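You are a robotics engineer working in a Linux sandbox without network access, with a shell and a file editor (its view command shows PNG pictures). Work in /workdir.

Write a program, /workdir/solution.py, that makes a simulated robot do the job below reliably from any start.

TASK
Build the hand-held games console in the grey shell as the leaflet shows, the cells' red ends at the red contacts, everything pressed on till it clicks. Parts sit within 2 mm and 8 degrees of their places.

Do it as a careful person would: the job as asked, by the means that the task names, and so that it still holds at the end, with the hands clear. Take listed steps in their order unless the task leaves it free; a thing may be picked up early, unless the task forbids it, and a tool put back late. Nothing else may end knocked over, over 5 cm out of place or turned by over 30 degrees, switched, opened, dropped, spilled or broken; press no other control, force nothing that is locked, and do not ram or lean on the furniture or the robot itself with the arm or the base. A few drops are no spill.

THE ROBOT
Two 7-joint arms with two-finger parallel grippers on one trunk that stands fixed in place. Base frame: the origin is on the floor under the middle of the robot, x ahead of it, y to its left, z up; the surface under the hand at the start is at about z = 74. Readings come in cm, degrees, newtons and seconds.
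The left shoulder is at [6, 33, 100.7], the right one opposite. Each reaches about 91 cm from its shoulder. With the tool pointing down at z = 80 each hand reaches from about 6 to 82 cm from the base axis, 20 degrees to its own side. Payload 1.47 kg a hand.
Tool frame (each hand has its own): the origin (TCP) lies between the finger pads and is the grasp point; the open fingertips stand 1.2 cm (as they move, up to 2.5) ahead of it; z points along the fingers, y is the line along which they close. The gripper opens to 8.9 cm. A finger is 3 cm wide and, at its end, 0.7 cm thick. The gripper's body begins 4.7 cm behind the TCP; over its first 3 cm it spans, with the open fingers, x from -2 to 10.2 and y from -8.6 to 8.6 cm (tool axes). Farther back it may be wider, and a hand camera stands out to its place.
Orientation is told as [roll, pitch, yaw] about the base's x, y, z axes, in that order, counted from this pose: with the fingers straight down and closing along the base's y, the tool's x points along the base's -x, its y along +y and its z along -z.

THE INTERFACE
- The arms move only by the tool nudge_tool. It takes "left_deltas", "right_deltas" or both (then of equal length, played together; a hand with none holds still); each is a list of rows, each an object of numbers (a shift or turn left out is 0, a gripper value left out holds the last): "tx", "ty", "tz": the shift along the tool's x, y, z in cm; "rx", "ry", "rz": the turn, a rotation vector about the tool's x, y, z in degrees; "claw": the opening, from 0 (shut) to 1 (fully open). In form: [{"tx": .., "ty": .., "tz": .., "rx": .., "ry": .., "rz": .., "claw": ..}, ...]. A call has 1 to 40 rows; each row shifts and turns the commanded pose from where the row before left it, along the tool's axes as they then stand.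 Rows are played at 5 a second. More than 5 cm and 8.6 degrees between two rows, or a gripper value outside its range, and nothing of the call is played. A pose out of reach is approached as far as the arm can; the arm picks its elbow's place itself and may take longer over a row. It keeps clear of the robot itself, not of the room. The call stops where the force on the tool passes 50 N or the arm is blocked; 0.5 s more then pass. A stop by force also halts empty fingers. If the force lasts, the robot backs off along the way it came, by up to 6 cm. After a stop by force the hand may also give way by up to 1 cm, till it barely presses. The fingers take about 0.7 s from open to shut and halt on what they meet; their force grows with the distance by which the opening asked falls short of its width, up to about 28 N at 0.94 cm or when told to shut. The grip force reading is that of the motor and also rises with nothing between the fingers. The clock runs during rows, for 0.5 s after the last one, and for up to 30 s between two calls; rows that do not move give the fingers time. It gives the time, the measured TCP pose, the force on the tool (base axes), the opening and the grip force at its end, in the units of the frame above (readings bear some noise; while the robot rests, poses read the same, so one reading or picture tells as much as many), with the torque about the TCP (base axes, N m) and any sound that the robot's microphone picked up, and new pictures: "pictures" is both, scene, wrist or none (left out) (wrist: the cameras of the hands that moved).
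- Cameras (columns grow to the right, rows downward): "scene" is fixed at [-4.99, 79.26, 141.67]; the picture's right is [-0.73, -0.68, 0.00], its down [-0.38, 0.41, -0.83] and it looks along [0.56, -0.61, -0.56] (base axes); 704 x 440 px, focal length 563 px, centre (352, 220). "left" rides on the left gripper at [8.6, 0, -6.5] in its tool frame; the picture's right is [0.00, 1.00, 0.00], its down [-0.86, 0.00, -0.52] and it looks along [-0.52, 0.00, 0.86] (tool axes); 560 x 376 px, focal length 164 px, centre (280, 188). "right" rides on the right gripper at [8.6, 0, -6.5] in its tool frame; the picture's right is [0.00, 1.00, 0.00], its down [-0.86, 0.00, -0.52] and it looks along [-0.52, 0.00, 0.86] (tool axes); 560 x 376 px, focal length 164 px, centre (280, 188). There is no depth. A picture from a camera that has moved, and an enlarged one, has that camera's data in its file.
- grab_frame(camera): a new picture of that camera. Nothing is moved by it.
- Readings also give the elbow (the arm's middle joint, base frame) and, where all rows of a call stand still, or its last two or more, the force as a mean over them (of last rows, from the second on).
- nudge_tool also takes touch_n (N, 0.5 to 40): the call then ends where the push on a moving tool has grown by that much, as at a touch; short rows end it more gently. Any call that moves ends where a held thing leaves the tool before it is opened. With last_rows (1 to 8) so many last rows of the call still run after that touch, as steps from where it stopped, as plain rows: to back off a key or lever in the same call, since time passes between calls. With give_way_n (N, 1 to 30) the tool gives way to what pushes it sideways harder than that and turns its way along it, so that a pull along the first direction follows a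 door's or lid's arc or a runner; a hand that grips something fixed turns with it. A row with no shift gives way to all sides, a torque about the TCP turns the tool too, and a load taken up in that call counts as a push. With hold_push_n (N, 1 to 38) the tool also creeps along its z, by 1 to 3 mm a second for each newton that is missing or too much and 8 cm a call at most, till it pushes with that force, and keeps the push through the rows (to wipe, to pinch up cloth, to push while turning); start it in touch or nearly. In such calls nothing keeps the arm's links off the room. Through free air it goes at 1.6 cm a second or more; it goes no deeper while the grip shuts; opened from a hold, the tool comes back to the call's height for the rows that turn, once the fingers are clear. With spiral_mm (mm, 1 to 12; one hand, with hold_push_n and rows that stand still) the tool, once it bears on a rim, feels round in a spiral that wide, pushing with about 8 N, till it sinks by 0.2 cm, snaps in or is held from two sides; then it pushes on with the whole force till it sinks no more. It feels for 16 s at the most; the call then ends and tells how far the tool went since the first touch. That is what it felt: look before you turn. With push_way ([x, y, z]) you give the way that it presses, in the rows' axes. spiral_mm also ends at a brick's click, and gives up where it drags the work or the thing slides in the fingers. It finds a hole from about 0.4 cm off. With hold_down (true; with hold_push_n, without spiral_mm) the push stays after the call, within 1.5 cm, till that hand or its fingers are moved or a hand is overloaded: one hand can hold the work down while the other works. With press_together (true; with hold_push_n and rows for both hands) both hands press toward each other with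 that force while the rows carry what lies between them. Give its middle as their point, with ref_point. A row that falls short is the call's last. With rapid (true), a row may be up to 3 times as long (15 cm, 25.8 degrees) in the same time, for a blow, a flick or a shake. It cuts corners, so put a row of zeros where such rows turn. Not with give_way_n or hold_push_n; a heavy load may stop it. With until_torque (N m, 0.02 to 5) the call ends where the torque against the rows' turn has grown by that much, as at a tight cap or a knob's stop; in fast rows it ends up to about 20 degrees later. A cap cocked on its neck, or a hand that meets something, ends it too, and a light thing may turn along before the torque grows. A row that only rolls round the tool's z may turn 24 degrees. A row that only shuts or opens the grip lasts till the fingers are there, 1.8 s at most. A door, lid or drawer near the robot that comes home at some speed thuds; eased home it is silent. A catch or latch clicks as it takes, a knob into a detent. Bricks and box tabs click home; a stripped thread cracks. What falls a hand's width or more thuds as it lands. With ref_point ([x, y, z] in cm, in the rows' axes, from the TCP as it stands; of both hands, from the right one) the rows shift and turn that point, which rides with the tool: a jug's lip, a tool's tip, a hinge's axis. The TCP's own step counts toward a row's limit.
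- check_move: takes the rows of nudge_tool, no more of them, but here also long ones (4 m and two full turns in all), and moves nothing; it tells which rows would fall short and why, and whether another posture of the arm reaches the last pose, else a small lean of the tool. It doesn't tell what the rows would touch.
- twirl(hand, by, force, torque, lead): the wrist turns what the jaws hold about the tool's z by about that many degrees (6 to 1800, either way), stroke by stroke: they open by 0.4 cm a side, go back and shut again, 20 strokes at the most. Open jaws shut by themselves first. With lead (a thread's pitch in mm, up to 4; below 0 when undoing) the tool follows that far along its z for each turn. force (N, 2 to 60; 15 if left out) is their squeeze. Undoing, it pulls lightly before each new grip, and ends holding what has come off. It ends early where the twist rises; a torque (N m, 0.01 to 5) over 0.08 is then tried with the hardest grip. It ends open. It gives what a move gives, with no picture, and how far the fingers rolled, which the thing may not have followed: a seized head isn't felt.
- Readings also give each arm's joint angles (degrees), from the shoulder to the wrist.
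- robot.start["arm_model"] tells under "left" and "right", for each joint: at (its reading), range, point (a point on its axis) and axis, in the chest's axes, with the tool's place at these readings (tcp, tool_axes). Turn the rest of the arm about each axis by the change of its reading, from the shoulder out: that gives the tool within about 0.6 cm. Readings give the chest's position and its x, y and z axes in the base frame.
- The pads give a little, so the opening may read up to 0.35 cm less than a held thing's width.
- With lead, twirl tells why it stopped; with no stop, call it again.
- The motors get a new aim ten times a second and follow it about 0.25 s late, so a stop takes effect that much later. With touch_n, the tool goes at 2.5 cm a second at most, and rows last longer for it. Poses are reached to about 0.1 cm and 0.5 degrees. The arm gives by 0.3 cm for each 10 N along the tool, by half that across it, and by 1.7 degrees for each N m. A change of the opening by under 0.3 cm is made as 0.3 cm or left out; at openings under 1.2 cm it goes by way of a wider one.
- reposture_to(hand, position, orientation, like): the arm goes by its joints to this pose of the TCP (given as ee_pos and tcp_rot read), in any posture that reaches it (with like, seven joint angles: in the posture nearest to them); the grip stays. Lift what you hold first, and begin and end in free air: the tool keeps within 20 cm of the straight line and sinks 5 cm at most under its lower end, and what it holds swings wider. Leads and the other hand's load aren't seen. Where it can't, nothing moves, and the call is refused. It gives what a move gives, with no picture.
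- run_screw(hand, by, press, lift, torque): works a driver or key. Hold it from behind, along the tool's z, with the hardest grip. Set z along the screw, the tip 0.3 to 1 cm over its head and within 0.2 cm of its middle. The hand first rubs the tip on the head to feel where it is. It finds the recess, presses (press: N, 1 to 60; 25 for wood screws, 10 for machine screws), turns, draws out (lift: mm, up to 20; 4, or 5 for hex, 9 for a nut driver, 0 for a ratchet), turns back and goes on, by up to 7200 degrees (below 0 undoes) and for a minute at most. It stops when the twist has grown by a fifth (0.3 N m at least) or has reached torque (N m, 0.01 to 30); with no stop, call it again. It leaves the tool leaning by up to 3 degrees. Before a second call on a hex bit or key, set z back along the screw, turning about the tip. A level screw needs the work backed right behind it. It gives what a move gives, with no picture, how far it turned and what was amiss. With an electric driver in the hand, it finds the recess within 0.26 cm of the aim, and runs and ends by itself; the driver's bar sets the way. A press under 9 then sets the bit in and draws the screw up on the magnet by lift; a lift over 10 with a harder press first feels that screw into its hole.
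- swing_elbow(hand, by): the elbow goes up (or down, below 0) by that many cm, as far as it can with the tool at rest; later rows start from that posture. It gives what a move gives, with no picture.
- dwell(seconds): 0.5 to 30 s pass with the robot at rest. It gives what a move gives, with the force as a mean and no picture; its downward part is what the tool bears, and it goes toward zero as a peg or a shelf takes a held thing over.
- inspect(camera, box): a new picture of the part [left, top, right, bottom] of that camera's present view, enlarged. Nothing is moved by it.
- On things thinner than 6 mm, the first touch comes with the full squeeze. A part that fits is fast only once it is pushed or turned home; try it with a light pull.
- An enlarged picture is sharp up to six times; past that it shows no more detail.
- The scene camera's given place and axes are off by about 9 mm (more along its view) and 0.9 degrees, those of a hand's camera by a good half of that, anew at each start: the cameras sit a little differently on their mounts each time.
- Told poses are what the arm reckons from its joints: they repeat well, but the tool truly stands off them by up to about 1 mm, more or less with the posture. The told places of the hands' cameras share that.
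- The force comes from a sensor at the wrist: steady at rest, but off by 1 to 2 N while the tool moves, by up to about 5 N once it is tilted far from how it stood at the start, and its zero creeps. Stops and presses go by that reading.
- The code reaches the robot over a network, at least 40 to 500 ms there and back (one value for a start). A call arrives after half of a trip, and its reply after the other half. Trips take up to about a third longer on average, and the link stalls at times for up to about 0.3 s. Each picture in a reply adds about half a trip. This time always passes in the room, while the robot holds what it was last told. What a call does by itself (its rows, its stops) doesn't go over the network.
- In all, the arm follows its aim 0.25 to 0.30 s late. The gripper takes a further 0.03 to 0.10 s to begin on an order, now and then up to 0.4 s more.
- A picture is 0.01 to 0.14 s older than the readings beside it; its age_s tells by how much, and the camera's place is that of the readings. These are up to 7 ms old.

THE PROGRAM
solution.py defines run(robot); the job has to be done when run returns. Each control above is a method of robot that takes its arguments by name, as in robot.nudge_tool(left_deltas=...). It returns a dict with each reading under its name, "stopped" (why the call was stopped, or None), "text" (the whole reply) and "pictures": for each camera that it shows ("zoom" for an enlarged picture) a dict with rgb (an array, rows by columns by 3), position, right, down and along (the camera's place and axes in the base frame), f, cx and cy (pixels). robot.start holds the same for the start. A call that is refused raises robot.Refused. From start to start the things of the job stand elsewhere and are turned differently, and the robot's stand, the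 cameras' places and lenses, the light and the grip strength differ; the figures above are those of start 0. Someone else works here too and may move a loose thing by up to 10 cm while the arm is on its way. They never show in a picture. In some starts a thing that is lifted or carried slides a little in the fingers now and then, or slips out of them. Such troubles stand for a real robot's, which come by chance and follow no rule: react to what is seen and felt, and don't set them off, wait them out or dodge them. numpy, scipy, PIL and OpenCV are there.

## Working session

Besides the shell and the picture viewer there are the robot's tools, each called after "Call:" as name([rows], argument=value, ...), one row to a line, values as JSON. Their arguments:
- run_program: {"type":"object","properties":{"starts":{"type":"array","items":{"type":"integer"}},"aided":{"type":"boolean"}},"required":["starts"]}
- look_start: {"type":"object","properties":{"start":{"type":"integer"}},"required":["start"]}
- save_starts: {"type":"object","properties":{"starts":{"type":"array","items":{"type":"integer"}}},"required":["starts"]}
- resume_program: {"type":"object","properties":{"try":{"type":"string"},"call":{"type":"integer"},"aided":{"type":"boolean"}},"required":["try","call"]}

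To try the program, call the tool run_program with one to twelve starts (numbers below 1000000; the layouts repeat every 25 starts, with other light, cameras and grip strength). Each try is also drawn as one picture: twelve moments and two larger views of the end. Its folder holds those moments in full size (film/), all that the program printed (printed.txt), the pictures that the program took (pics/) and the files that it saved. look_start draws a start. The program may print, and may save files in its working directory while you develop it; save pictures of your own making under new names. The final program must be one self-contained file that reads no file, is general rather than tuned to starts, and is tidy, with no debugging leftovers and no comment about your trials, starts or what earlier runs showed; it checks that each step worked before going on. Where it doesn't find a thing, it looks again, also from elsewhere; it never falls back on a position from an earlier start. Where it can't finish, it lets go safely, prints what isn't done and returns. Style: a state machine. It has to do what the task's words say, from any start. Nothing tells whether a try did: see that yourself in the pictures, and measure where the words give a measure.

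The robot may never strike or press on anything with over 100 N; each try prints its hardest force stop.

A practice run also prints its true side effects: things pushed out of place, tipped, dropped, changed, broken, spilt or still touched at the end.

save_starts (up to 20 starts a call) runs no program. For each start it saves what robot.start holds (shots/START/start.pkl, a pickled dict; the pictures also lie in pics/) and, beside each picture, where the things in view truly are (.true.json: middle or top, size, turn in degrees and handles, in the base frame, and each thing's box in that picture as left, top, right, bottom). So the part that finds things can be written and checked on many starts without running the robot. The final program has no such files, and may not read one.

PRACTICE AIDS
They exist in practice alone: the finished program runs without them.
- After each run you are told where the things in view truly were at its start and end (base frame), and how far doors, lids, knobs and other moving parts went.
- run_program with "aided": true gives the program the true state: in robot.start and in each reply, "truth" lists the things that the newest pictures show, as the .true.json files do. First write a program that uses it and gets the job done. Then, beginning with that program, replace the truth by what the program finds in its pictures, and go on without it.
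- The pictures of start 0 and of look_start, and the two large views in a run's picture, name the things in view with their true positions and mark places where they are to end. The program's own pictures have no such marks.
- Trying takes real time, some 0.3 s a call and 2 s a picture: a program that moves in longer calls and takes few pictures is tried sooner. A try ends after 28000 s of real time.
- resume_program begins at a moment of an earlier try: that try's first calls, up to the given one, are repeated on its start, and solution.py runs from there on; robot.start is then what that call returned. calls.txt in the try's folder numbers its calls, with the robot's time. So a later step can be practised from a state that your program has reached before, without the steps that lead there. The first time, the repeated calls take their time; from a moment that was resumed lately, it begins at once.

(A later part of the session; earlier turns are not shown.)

```bash
cd /workdir; R=$(ls -d runs/* | tail -1); cat $R/calls.log | grep -v inspe | cut -c1-330
```

```text
#1 t6.2 repos  r n0 [46.05, -16.01, 91.99] [0.0, 0.1, 90.1] F[0.1, -0.2, 0.1] g8.89/0 J3 2 J7 113  rt7.5
#2 t8.0 nudge {'rapid': True} l n6 [45.94, 8.01, 87.95] [0.1, 0.0, 90.1] F[-0.3, 0.0, -0.1] g8.89/0 J3 -7 J7 -59  rt3.2
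#3 t9.5 nudge  l n1 [45.95, 8.0, 87.95] [0.0, 0.0, 90.2] F[0.0, -0.2, 0.0] g1.77/0 J3 -7 J7 -59  rt1.6
#5 t10.8 nudge  l n1 [45.95, 8.0, 87.95] [0.0, 0.0, 90.2] F[0.0, -0.2, 0.1] g5.56/0 J3 -7 J7 -59  rt1.6
#7 t12.7 nudge {'rapid': True} l n6 [46.08, 8.03, 88.05] [-0.1, -0.2, 179.7] F[0.2, -0.3, 0.1] g5.56/0 J3 -10 J7 30  rt2.2
#8 t13.9 nudge  l n1 [46.07, 8.03, 88.06] [-0.1, -0.2, 179.7] F[-0.1, -0.3, 0.1] g1.77/0 J3 -10 J7 30  rt2.0
#10 t15.3 nudge  l n1 [46.08, 8.03, 88.06] [-0.1, -0.2, 179.7] F[0.0, -0.4, 0.0] g5.56/0 J3 -10 J7 30  rt1.4
#12 t18.4 nudge {'rapid': True} r n12 [47.86, -32.99, 94.97] [0.3, 0.2, -40.1] F[0.2, 0.1, 0.0] g8.89/0 J3 -27 J7 -136  rt2.7
#13 t20.6 nudge {'rapid': True} l n7 [45.93, 22.02, 84.0] [-0.4, 0.0, 60.1] F[0.2, -0.1, 0.1] g5.56/0 J3 -12 J7 -105  rt2.4
#14 t21.8 nudge  l n1 [45.92, 22.01, 84.0] [-0.4, 0.0, 60.2] F[0.4, 0.0, -0.1] g8.84/0 J3 -12 J7 -105  rt1.1
#16 t23.7 nudge  l n6 [45.96, 21.99, 75.5] [-0.1, 0.0, 60.2] F[-0.1, -0.4, -0.3] g8.84/0 J3 -15 J7 -111  rt2.0
#17 t26.5 nudge {'touch_n': 3} l n17 [45.96, 21.99, 75.16] [0.0, 0.0, 60.1] F[-0.2, 0.0, 0.7] g8.89/0 J3 -15 J7 -111 stopped in row 11 (left hand): the force on the tool changed by as much as was asked; the commanded pose now lies on the row's line, as far along as the tool got rt3.1
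   > gap 8.89 tip 1.1599999999999966 1.185112959243782
#18 t27.7 nudge  l n3 [45.95, 22.02, 83.96] [0.1, -0.1, 60.1] F[0.0, 0.3, -0.3] g8.84/0 J3 -17 J7 -105  rt1.1
#19 t28.7 nudge  l n1 [46.0, 22.01, 84.01] [0.1, -0.1, 60.1] F[0.1, 0.2, -0.3] g6.97/0 J3 -17 J7 -105  rt0.9
#21 t30.6 nudge  l n6 [45.98, 22.02, 76.21] [0.1, -0.1, 60.1] F[0.5, 0.0, -0.4] g6.97/0 J3 -15 J7 -110  rt2.1
#22 t33.1 nudge {'touch_n': 3} l n17 [45.96, 22.0, 75.82] [0.1, -0.1, 60.1] F[-0.2, 0.1, 0.0] g6.97/0 J3 -14 J7 -110 stopped in row 9 (left hand): the force on the tool changed by as much as was asked; the commanded pose now lies on the row's line, as far along as the tool got rt2.3
   > gap 6.97 tip 1.8199999999999932 1.8346652819736193
#23 t34.3 nudge  l n3 [46.01, 22.11, 83.95] [-0.2, -0.2, 59.6] F[0.2, -0.2, -0.1] g6.97/0 J3 -16 J7 -105  rt1.3
#24 t35.4 nudge  l n1 [46.0, 22.05, 83.98] [-0.1, 0.3, 59.6] F[-0.1, -0.1, -0.1] g4.97/0 J3 -16 J7 -106  rt1.6
#26 t37.1 nudge  l n5 [46.06, 22.06, 76.73] [0.0, -0.2, 60.1] F[0.2, 0.0, -0.2] g4.97/0 J3 -14 J7 -109  rt2.0
#27 t39.7 nudge {'touch_n': 3} l n17 [46.06, 22.06, 76.22] [0.0, -0.2, 60.1] F[0.0, -0.2, 0.4] g4.97/0 J3 -14 J7 -109 stopped in row 10 (left hand): the force on the tool changed by as much as was asked; the commanded pose now lies on the row's line, as far along as the tool got rt2.9
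   > gap 4.97 tip 2.219999999999999 2.2466664029535797
#28 t40.7 nudge  l n2 [46.0, 22.01, 83.99] [-0.2, -0.2, 60.1] F[0.0, 0.3, -0.6] g4.97/0 J3 -15 J7 -105  rt1.6
#29 t41.7 nudge  l n1 [46.02, 22.0, 84.0] [-0.1, -0.2, 60.1] F[0.3, -0.1, -0.3] g2.96/0 J3 -15 J7 -105  rt1.0
#31 t43.7 nudge  l n5 [45.89, 22.05, 76.75] [0.0, 0.3, 60.1] F[0.5, 0.2, -0.3] g2.96/0 J3 -13 J7 -109  rt1.9
#32 t46.5 nudge {'touch_n': 3} l n17 [45.96, 22.0, 76.41] [0.1, 0.3, 60.0] F[0.0, 0.2, 0.2] g2.96/0 J3 -12 J7 -110 stopped in row 11 (left hand): the force on the tool changed by as much as was asked; the commanded pose now lies on the row's line, as far along as the tool got rt3.2
   > gap 2.96 tip 2.4099999999999966 2.4493326832439073
#33 t47.5 nudge  l n2 [45.95, 21.98, 84.03] [-0.3, -0.2, 60.0] F[-0.1, 0.1, -0.3] g2.96/0 J3 -14 J7 -105  rt1.7
#34 t48.5 nudge  l n1 [45.97, 21.96, 84.04] [-0.2, -0.2, 60.0] F[0.2, 0.3, -0.5] g1.43/0 J3 -14 J7 -105  rt1.1
#36 t50.2 nudge  l n5 [45.98, 22.03, 76.81] [0.1, -0.2, 60.0] F[0.6, 0.2, -0.2] g1.43/0 J3 -12 J7 -108  rt1.8
#37 t52.8 nudge {'touch_n': 3} l n17 [45.99, 22.05, 76.45] [0.0, -0.2, 60.0] F[-0.2, -0.3, -0.2] g1.43/0 J3 -12 J7 -108 stopped in row 10 (left hand): the force on the tool changed by as much as was asked; the commanded pose now lies on the row's line, as far along as the tool got rt2.8
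   > gap 1.43 tip 2.450000000000003 2.4768877558123745
#38 t53.8 nudge  l n2 [45.96, 22.02, 83.96] [0.3, 0.1, 60.0] F[0.7, 0.0, -0.3] g1.43/0 J3 -13 J7 -105  rt1.7
#39 t54.8 nudge  l n1 [46.0, 22.01, 83.99] [0.3, 0.1, 60.0] F[0.3, 0.3, -0.1] g0.00/23 J3 -13 J7 -105  rt1.2
#41 t56.6 nudge  l n5 [46.06, 22.0, 76.8] [-0.3, -0.2, 60.0] F[-0.1, -0.3, 0.1] g0.00/23 J3 -11 J7 -108  rt2.1
#42 t59.0 nudge {'touch_n': 3} l n17 [46.02, 22.0, 76.36] [-0.3, -0.2, 60.0] F[0.2, 0.1, 0.2] g0.00/22 J3 -11 J7 -108 stopped in row 9 (left hand): the force on the tool changed by as much as was asked; the commanded pose now lies on the row's line, as far along as the tool got rt2.7
   > gap 0.0 tip 2.3599999999999994 2.4058639865002145
#43 t60.0 nudge  l n2 [45.96, 22.01, 83.92] [0.1, 0.1, 60.0] F[0.1, 0.4, -0.3] g0.00/22 J3 -12 J7 -105  rt1.7
#44 t62.0 nudge {'rapid': True} l n7 [67.14, 35.68, 84.06] [0.1, 0.0, 89.8] F[0.3, 0.1, -0.5] g0.00/23 J3 -17 J7 -100  rt2.1
#45 t63.3 nudge  l n3 [66.62, 35.61, 77.8] [-15.2, 0.0, 90.1] F[0.3, 0.0, -0.1] g0.00/23 J3 -14 J7 -106  rt1.3
#46 t65.8 nudge {'touch_n': 4} l n13 [66.58, 35.71, 77.08] [-15.2, -0.1, 90.1] F[0.0, 0.7, 0.6] g0.00/23 J3 -13 J7 -106 stopped in row 10 (left hand): the force on the tool changed by as much as was asked; the commanded pose now lies on the row's line, as far along as the tool got rt2.4
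#47 t67.8 nudge  l n7 [62.54, 35.61, 77.1] [-15.2, -0.2, 90.1] F[0.1, 0.7, 0.5] g0.00/22 J3 -13 J7 -107  rt3.9
#48 t68.9 nudge  l n2 [62.64, 35.72, 83.12] [-15.2, -0.2, 90.1] F[0.2, 0.7, -0.3] g0.00/22 J3 -17 J7 -103  rt1.7
   > [{'name': 'green main board', 'centre': [65.3, 36.1, 74.4], 'size': [9.6, 4.6, 0.9], 'yaw': 129.0, 'tilt': 0, 'foot_top_z': [74.0, 74.9]}, {'name': 'orange grip cover', 'centre': [51.8, 52.1, 75.0], 'size': [5.6, 9.2, 1.9], 'yaw': 19.0, 'tilt': 0, 'foot_top_z': [74.0, 75.9]}]
#50 t70.8 nudge {'rapid': True} l n6 [53.6, 52.69, 83.99] [0.0, 0.1, 90.1] F[0.4, -0.1, -0.1] g0.00/22 J3 -25 J7 -120  rt2.4
#51 t72.1 nudge  l n3 [52.99, 52.66, 78.75] [-14.8, 0.1, 89.9] F[0.2, 0.8, -0.1] g0.00/22 J3 -14 J7 -139  rt1.7
#52 t74.6 nudge {'touch_n': 4} l n13 [52.98, 52.7, 78.26] [-14.8, 0.1, 89.9] F[-0.9, 0.4, 2.5] g0.00/22 J3 -14 J7 -140 stopped in row 9 (left hand): the force on the tool changed by as much as was asked; the commanded pose now lies on the row's line, as far along as the tool got rt3.7
#53 t76.7 nudge  l n7 [48.95, 52.69, 78.28] [-14.9, 0.1, 89.9] F[0.1, 0.8, 0.1] g0.00/23 J3 -13 J7 -144  rt3.2
#54 t77.7 nudge  l n2 [49.02, 52.71, 84.31] [-14.9, 0.0, 89.9] F[0.4, 0.5, -0.8] g0.00/23 J3 -19 J7 -132  rt1.4
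   > [{'name': 'green main board', 'centre': [65.3, 36.1, 74.4], 'size': [9.6, 4.6, 0.9], 'yaw': 129.0, 'tilt': 0, 'foot_top_z': [74.0, 74.9]}, {'name': 'orange grip cover', 'centre': [51.7, 52.1, 75.0], 'size': [5.6, 9.2, 1.9], 'yaw': 19.0, 'tilt': 0, 'foot_top_z': [74.0, 75.9]}]
#56 t81.4 nudge {'rapid': True} l n14 [49.86, -8.02, 84.01] [0.1, -0.1, -53.5] F[0.6, 0.1, -0.4] g2.81/0 J3 -3 J7 168  rt4.2
   > Fit(pose=array([[  0.07,  -0.8 ,  -0.59,  47.04],
       [ -0.1 ,  -0.6 ,   0.8 , -10.22],
       [ -0.99,   0.  ,  -0.12,  74.78],
       [  0.  ,   0.  ,   0.  ,   1.  ]]), score=0.8056816615141372, count=122)
#58 t82.9 nudge  l n4 [46.33, -9.21, 78.98] [-0.2, -22.0, -53.5] F[1.1, 0.5, -0.1] g2.81/0 J3 -2 J7 157  rt2.0
#59 t84.8 nudge {'touch_n': 4} l n6 [46.33, -9.24, 76.96] [0.4, -22.0, -53.6] F[0.8, 0.5, -0.6] g2.81/0 J3 -1 J7 156  rt2.4
#60 t86.0 nudge  l n1 [46.3, -9.25, 76.92] [0.4, -22.0, -53.6] F[0.7, 0.5, -0.7] g1.56/28 J3 -1 J7 156  rt1.9
#61 t87.2 nudge  l n3 [46.31, -9.16, 80.94] [0.4, -22.0, -53.6] F[0.4, 0.7, -1.0] g1.56/27 J3 -4 J7 158  rt2.1
   > [[-0.52  0.51 -0.69 41.51]
 [ 0.3   0.86  0.4  14.11]
 [ 0.8   0.   -0.6  76.13]
 [ 0.    0.    0.    1.  ]] [ 28.85  49.29   0.    85.78  -1.28  97.9  179.  ]
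#63 t90.5 nudge {'rapid': True} l n13 [41.33, 13.99, 82.17] [0.5, 53.2, -30.0] F[0.9, -0.4, 0.7] g1.56/28 J3 -17 J7 172  rt6.4
#64 t91.7 nudge  l n3 [41.52, 14.13, 76.62] [0.1, 53.0, -30.3] F[-0.3, 0.2, 6.5] g1.56/28 J3 -16 J7 172  rt3.4
#65 t93.0 nudge {'touch_n': 2} l n12 [41.51, 14.14, 76.63] [0.2, 52.8, -30.2] F[0.4, -0.5, 1.5] g1.56/28 J3 -16 J7 172 stopped in row 3 (left hand): the force on the tool changed by as much as was asked; the commanded pose now lies on the row's line, as far along as the tool got rt2.6
   > z [40.01 15.03 74.89] [-0.33  0.19  0.93]
#67 t94.1 nudge  l n1 [41.51, 14.14, 76.62] [0.2, 52.8, -30.2] F[1.3, -0.4, 0.6] g2.83/0 J3 -16 J7 172  rt1.3
#69 t95.4 nudge  l n3 [44.28, 12.5, 78.99] [0.1, 52.8, -30.2] F[1.3, -0.2, 0.7] g2.83/0 J3 -16 J7 172  rt1.6
#70 t99.7 nudge {'rapid': True} l n18 [41.96, 14.99, 83.04] [-0.2, 0.1, 60.2] F[0.3, 0.3, -0.3] g2.83/0 J3 18 J7 -93  rt4.9
#72 t101.8 nudge {'rapid': True} l n7 [62.25, 4.41, 82.83] [0.1, -0.2, -177.4] F[0.6, 0.3, 0.2] g7.64/0 J3 1 J7 30  rt2.3
#73 t104.8 nudge {'touch_n': 5} l n6 [62.14, 4.42, 76.9] [-0.2, 0.1, -177.5] F[0.5, 0.4, -0.3] g7.64/0 J3 1 J7 30  rt3.0
#74 t106.6 nudge  l n1 [62.12, 4.44, 76.9] [-0.2, 0.1, -177.5] F[0.1, 0.2, -0.2] g5.80/28 J3 1 J7 30  rt2.7
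#75 t107.8 nudge  l n3 [62.18, 4.38, 80.43] [-0.2, 0.1, -177.5] F[0.5, 0.1, -1.3] g5.80/28 J3 1 J7 30  rt2.6
#76 t109.2 nudge {'rapid': True} l n4 [56.17, 0.45, 80.32] [0.2, -0.1, 122.7] F[-0.1, 0.3, -1.4] g5.80/28 J3 14 J7 -18  rt2.1
#77 t112.9 nudge {'touch_n': 3} l n14 [56.28, 0.39, 76.92] [-0.1, 0.3, 122.3] F[0.6, 0.0, -0.5] g5.80/28 J3 13 J7 -18 stopped in row 14 (left hand): the force on the tool changed by as much as was asked; the commanded pose now lies on the row's line, as far along as the tool got rt6.4
#78 t114.3 nudge  l n1 [56.28, 0.4, 76.93] [-0.1, 0.3, 122.3] F[0.4, 0.2, -0.2] g7.64/0 J3 13 J7 -18  rt2.9
#79 t115.5 nudge  l n3 [56.2, 0.54, 84.89] [-0.1, 0.3, 122.3] F[0.2, 0.2, -0.3] g7.64/0 J3 15 J7 -19  rt1.7
```

```bash
cd /workdir && ls -la . src dev runs v | head -150 && wc -l src/*.py dev/*.py
```

```text
.:
total 132
drwxr-xr-x  9 agent agent  4096 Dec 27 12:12 .
drwxr-xr-x 22 root  root   4096 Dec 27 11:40 ..
-rw-r--r--  1 agent agent   293 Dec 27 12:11 cal006.pkl
drwxr-xr-x  2 agent agent  4096 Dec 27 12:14 dev
-rw-r--r--  1 agent agent  2146 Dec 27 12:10 dims.py
-rw-r--r--  1 agent agent  3318 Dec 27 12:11 dims2.py
-rw-r--r--  1 agent agent   835 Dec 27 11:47 lay.py
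-rw-r--r--  1 agent agent   581 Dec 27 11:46 mont.py
-rw-r--r--  1 agent agent  1107 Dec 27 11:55 ortho.py
drwxr-xr-x  2 agent agent  4096 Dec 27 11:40 pics
-rw-r--r--  1 agent agent 12110 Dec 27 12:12 poses006.pkl
-rw-r--r--  1 agent agent 12110 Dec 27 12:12 poses006b.pkl
-rw-r--r--  1 agent agent   989 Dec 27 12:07 rectv.py
drwxr-xr-x  8 agent agent  4096 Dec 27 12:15 runs
drwxr-xr-x 14 agent agent  4096 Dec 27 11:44 shots
-rw-r--r--  1 agent agent   378 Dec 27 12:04 showshots.py
-rw-r--r--  1 agent agent  2599 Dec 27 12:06 sift.py
-rw-r--r--  1 agent agent 26335 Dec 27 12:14 solution.py
drwxr-xr-x  2 agent agent  4096 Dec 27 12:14 src
drwxr-xr-x  3 agent agent  4096 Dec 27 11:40 start0
-rw-r--r--  1 agent agent   860 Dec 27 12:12 t.py
drwxr-xr-x  2 agent agent  4096 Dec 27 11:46 v

dev:
total 40
drwxr-xr-x 2 agent agent 4096 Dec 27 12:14 .
drwxr-xr-x 9 agent agent 4096 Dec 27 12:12 ..
-rw-r--r-- 1 agent agent  850 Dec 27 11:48 e1.py
-rw-r--r-- 1 agent agent 1011 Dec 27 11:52 e2.py
-rw-r--r-- 1 agent agent 2607 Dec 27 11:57 e3.py
-rw-r--r-- 1 agent agent 2971 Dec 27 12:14 e4.py
-rw-r--r-- 1 agent agent 1833 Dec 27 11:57 kin.py
-rw-r--r-- 1 agent agent 1571 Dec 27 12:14 log.py
-rw-r--r-- 1 agent agent 2235 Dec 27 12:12 m0.py
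-rw-r--r-- 1 agent agent 2640 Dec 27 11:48 xlib.py

runs:
total 32
drwxr-xr-x 8 agent agent 4096 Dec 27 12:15 .
drwxr-xr-x 9 agent agent 4096 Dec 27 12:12 ..
drwxr-xr-x 3 agent agent 4096 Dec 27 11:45 002_start1
drwxr-xr-x 4 agent agent 4096 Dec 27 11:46 003_start0
drwxr-xr-x 4 agent agent 4096 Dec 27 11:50 004_start0
drwxr-xr-x 4 agent agent 4096 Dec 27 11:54 005_start0
drwxr-xr-x 4 agent agent 4096 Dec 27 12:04 006_start0
drwxr-xr-x 4 agent agent 4096 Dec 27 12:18 007_start0

src:
total 44
drwxr-xr-x 2 agent agent 4096 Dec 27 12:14 .
drwxr-xr-x 9 agent agent 4096 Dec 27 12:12 ..
-rw-r--r-- 1 agent agent  292 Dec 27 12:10 00_head.py
-rw-r--r-- 1 agent agent  775 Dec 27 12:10 10_geom.py
-rw-r--r-- 1 agent agent 4213 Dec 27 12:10 20_body.py
-rw-r--r-- 1 agent agent 2829 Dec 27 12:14 30_parts.py
-rw-r--r-- 1 agent agent 6743 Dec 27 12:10 40_fit.py
-rw-r--r-- 1 agent agent 6941 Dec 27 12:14 50_arm.py

v:
total 3612
drwxr-xr-x 2 agent agent    4096 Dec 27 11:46 .
drwxr-xr-x 9 agent agent    4096 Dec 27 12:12 ..
-rw-r--r-- 1 agent agent 2112114 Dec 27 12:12 a.png
-rw-r--r-- 1 agent agent 1573484 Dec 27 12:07 b.png
   10 src/00_head.py
   38 src/10_geom.py
   87 src/20_body.py
   48 src/30_parts.py
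  128 src/40_fit.py
  145 src/50_arm.py
   20 dev/e1.py
   21 dev/e2.py
   39 dev/e3.py
   47 dev/e4.py
   35 dev/kin.py
   24 dev/log.py
   26 dev/m0.py
   50 dev/xlib.py
  718 total
```

```bash
cd /workdir && cat src/00_head.py src/10_geom.py src/20_body.py src/30_parts.py
```

```text
"""Builds the hand-held games console in its grey shell, in the leaflet's order."""
import itertools
import math
from collections import namedtuple

import cv2
import numpy as np
from numpy.linalg import inv, norm
from scipy import ndimage
from scipy.spatial.transform import Rotation as Rot


# ---------------------------------------------------------------- geometry

def frame(at=(0, 0, 0), turn=None):
    T = np.eye(4)
    T[:3, 3] = at
    if turn is not None:
        T[:3, :3] = turn
    return T


def spin(axis, degrees):
    return frame(turn=Rot.from_euler(axis, degrees, degrees=True).as_matrix())


def shift(x=0.0, y=0.0, z=0.0):
    return frame((x, y, z))


def twist(d):
    return frame(d[:3], Rot.from_rotvec(d[3:]).as_matrix())


def carry(T, points):
    return np.asarray(points, float) @ T[:3, :3].T + T[:3, 3]


def heading(v):
    return math.degrees(math.atan2(v[1], v[0]))


def angle_between(A, B):
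    return math.degrees(Rot.from_matrix(A[:3, :3].T @ B[:3, :3]).magnitude())


def wrap(degrees):
    return (degrees + 180) % 360 - 180


# ---------------------------------------------------------------- solid models

# An upright prism with rounded corners. wall > 0 makes it hollow. Letters in edges name the
# lines that show: t(op rim), b(ottom rim), s(ides), i(nner top rim).
Prism = namedtuple("Prism", "x y hx hy r z0 z1 edges wall", defaults=("ts", 0.0))
FACETS = np.array([(math.cos(a), math.sin(a)) for a in np.arange(8) * math.pi / 8])
CORNERS = np.array([(1, 1), (-1, 1), (-1, -1), (1, -1)])


def rod(x, y, r, z0, z1, edges="ts"):
    return Prism(x, y, r, r, r, z0, z1, edges)


def outline(hx, hy, r, step):
    """Points round a rounded rectangle, and the outward normals there."""
    points, normals = [], []
    centres = CORNERS * (hx - r, hy - r)
    for k in range(4):
        n = int(max(r * math.pi / 2 / step, 4)) if r > 0.14 else 0
        for a in (k + (np.arange(n) + 0.5) / max(n, 1)) * math.pi / 2:
            normals.append((math.cos(a), math.sin(a)))
            points.append(centres[k] + r * np.array(normals[-1]))
        side = np.round((-math.sin(k * math.pi / 2), math.cos(k * math.pi / 2)))
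        run = centres[(k + 1) % 4] - centres[k]
        n = math.ceil(norm(run) / step - 0.01)
        for t in (np.arange(n) + 0.5) / max(n, 1):
            normals.append(side)
            points.append(centres[k] + r * side + t * run)
    return np.array(points), np.array(normals)


class Body:
    """Prisms that give edge points for fitting and that hide what lies behind them."""

    def __init__(self, prisms, step=0.3):
        self.prisms, self.step = prisms, step
        rims = []
        for k, p in enumerate(prisms):
            for letter, z, inset in (("t", p.z1, 0), ("b", p.z0, 0), ("i", p.z1, p.wall)):
                if letter in p.edges:
                    xy, n = outline(p.hx - inset, p.hy - inset, max(p.r - inset, 0), step)
                    one = np.ones(len(xy))
                    rims.append(np.c_[xy + (p.x, p.y), z * one, -n[:, 1], n[:, 0], 0 * one, k * one, ord(letter) * one])
        self.rims = np.vstack(rims) if rims else np.zeros((0, 8))
        s = np.array([p[:7] + (p.wall,) for p in prisms if p.z1 - p.z0 > 0.03])
        mid = np.c_[s[:, :2] @ FACETS.T, (s[:, 5] + s[:, 6]) / 2]
        core = (s[:, 2:4] - s[:, 4:5]) @ np.abs(FACETS.T)
        self.hollow = s[:, 7] > 0
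        self.outer = mid, np.c_[core + 0.97 * s[:, 4:5] - 0.015, (s[:, 6] - s[:, 5]) / 2 - 0.01]
        cavity = np.c_[core + s[:, 4:5] - s[:, 7:8] + 0.015, np.full(len(s), 99.0)]
        self.inner = mid[self.hollow], cavity[self.hollow]

    def edges(self, eye):
        """Edge points and their tangents, with the sides as they stand out for this eye."""
        rows = [self.rims]
        for k, p in enumerate(self.prisms):
            if "s" not in p.edges:
                continue
            n = max(2, int((p.z1 - p.z0) / self.step * (2 if p.r == p.hx else 1)))
            z = p.z0 + (np.arange(n) + 0.5) / n * (p.z1 - p.z0)
            for corner, side in itertools.product(CORNERS, (1, -1)):
                centre = corner * (p.hx - p.r, p.hy - p.r) + (p.x, p.y)
                v = eye[:2] - centre
                if norm(v) > p.r + 0.3:
                    a = math.atan2(v[1], v[0]) + side * math.acos(p.r / norm(v))
                    c, s = math.cos(a), math.sin(a)
                    if c * corner[0] > 0 and s * corner[1] > 0:
                        rows.append([(centre[0] + p.r * c, centre[1] + p.r * s, h, 0, 0, 1, k, 0) for h in z])
        return np.vstack(rows)

    def hides(self, points, eye):
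        start = np.c_[points[:, :2] @ FACETS.T, points[:, 2]].astype("f")
        ray = np.r_[FACETS @ eye[:2], eye[2]].astype("f") - start
        rate = 1 / np.where(np.abs(ray) < 1e-6, 1e-6, ray)[:, None]

        def span(mid, half):
            t, w = (mid.astype("f") - start[:, None]) * rate, half.astype("f") * np.abs(rate)
            return (t - w).max(2).clip(0, None), (t + w).min(2).clip(None, 1)

        enter, leave = span(*self.outer)
        hit = enter < leave
        if self.hollow.any():
            a, b = span(*self.inner)
            hit[:, self.hollow] &= (enter[:, self.hollow] < a) | (leave[:, self.hollow] > b)
        return hit.any(1)


# ---------------------------------------------------------------- the kit

def ring(x, y, r, z):
    return rod(x, y, r, z, z, "t")


def shell_prisms():
    prisms = [Prism(0, 1.7, 5.5, 2.9, 0.5, 0, 2.25, "tb", 0.4), Prism(0, 1.7, 5.28, 2.68, 0.28, 2.25, 2.56, "ti", 0.18)]
    posts = [(4.2, 3.4), (-4.2, 3.4), (3.9, 0), (-3.9, 0)]
    for x in (-8.5, 8.5):
        prisms += [Prism(x, 0, 2.8, 4.6, 1, 0, 2.25, "tbs", 0.4), Prism(x, 0, 2.57, 4.37, 0.78, 2.25, 2.56, "ti", 0.17),
                   Prism(x, 0, 0.4, 2.81, 0, 0.22, 0.22, "t")]
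        posts += [(x + 1.6, 3.3), (x - 1.6, 3.3), (x + 1.3, -3.3), (x - 1.3, -3.3)]
    return prisms + [rod(x, y, 0.345, 0.2, 2.25, "t") for x, y in posts]


def key_board_prisms(side, switches):
    return [Prism(0, 0, 2.2, 3.9, 0.4, 0, 0.15, "tb"), ring(1.6 * side, 3.3, 0.19, 0.15), ring(-1.3 * side, -3.3, 0.19, 0.15),
            Prism(2.01, 1.4, 0.13, 1.09, 0, 0.15, 1, "ts"), Prism(-2.01, 1.4, 0.13, 1.09, 0, 0.15, 1, "ts"),
            Prism(0, 2.2, 0.8, 0.8, 0, 0.15, 1.16, "tbs"), ring(0, 2.2, 0.58, 1.2), rod(0, 2.2, 0.24, 1.5, 2.55, "s"),
            *[Prism(x, y, 0.57, 0.57, 0, 0.15, 0.45, "tb") for x, y in switches],
            *[rod(x, y, 0.235, 0.5, 1, "s") for x, y in switches]]


def cover_prisms(*holes):
    return [Prism(0, 0, 2.8, 4.6, 1, 0, 1.85, "tbs"), *[ring(x, y, r, 1.85) for x, y, r in holes]]


MODELS = dict(
    shell=shell_prisms(),
    white=key_board_prisms(-1, [(0, -1.6)]), purple=key_board_prisms(1, [(0.9, -0.7), (-0.9, -2.1)]),
    main=[Prism(0, 0, 4.8, 2.3, 0.4, 0, 0.15, "tb"), ring(-4.2, 1.7, 0.19, 0.15), ring(3.9, -1.7, 0.19, 0.15),
          Prism(0, 1.3, 1.81, 0.42, 0, 0.15, 0.74, "tbs"), Prism(-0.4, -1.3, 1.41, 0.42, 0, 0.15, 0.74, "tbs"),
          Prism(3.1, 0.8, 0.72, 0.66, 0, 0.15, 0.82, "tb"), Prism(3.1, -0.8, 0.72, 0.66, 0, 0.15, 0.82, "tb")],
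    module=[Prism(0, 0, 2, 1.8, 0.2, 0.55, 0.68, "tb"), Prism(0.4, 0, 1.1, 1.1, 0, 0.68, 1.35),
            Prism(-1.39, 0, 0.4, 0.65, 0, 0.68, 0.78, "t")],
    orange=cover_prisms((0, 2.2, 0.725), (0, -1.6, 1.43)),
    cream=cover_prisms((0, 2.2, 0.725), (0.9, -0.7, 0.725), (-0.9, -2.1, 0.725)),
    screen=[Prism(0, 0, 5.5, 2.9, 0.5, 0, 1.86, "tbs"), Prism(0, 0, 4.65, 2.42, 0, 1.88, 1.88, "t"),
            Prism(0, 0, 4.48, 2.26, 0, 1.88, 1.88, "t")],
    pad=[rod(0, 0, 1.59, 0, 0.63, "tbs"), rod(0, 0, 1.35, 0.63, 1.54), Prism(0, 0, 1.15, 0.385, 0, 1.55, 1.9, "t"),
         Prism(0, 0, 0.385, 1.15, 0, 1.55, 1.9, "t")],
    cap=[rod(0, 0, 0.98, 0, 0.1, "b"), rod(0, 0, 0.95, 0.92, 1.52, "tbs"), rod(0, 0, 0.83, 1.52, 1.64, "t")],
    button=[rod(0, 0, 0.785, 0, 0.65, "tbs"), rod(0, 0, 0.65, 0.65, 1.72), rod(0, 0, 0.5, 1.72, 1.9, "t")],
    cell=[rod(0, 0, 0.92, -3.25, 2.39, "tbs"), rod(0, 0, 0.92, 2.39, 3.15)],
    rest=[Prism(0, 0, 4.2, 2.8, 0, 0, 0.4, "tb")])
```

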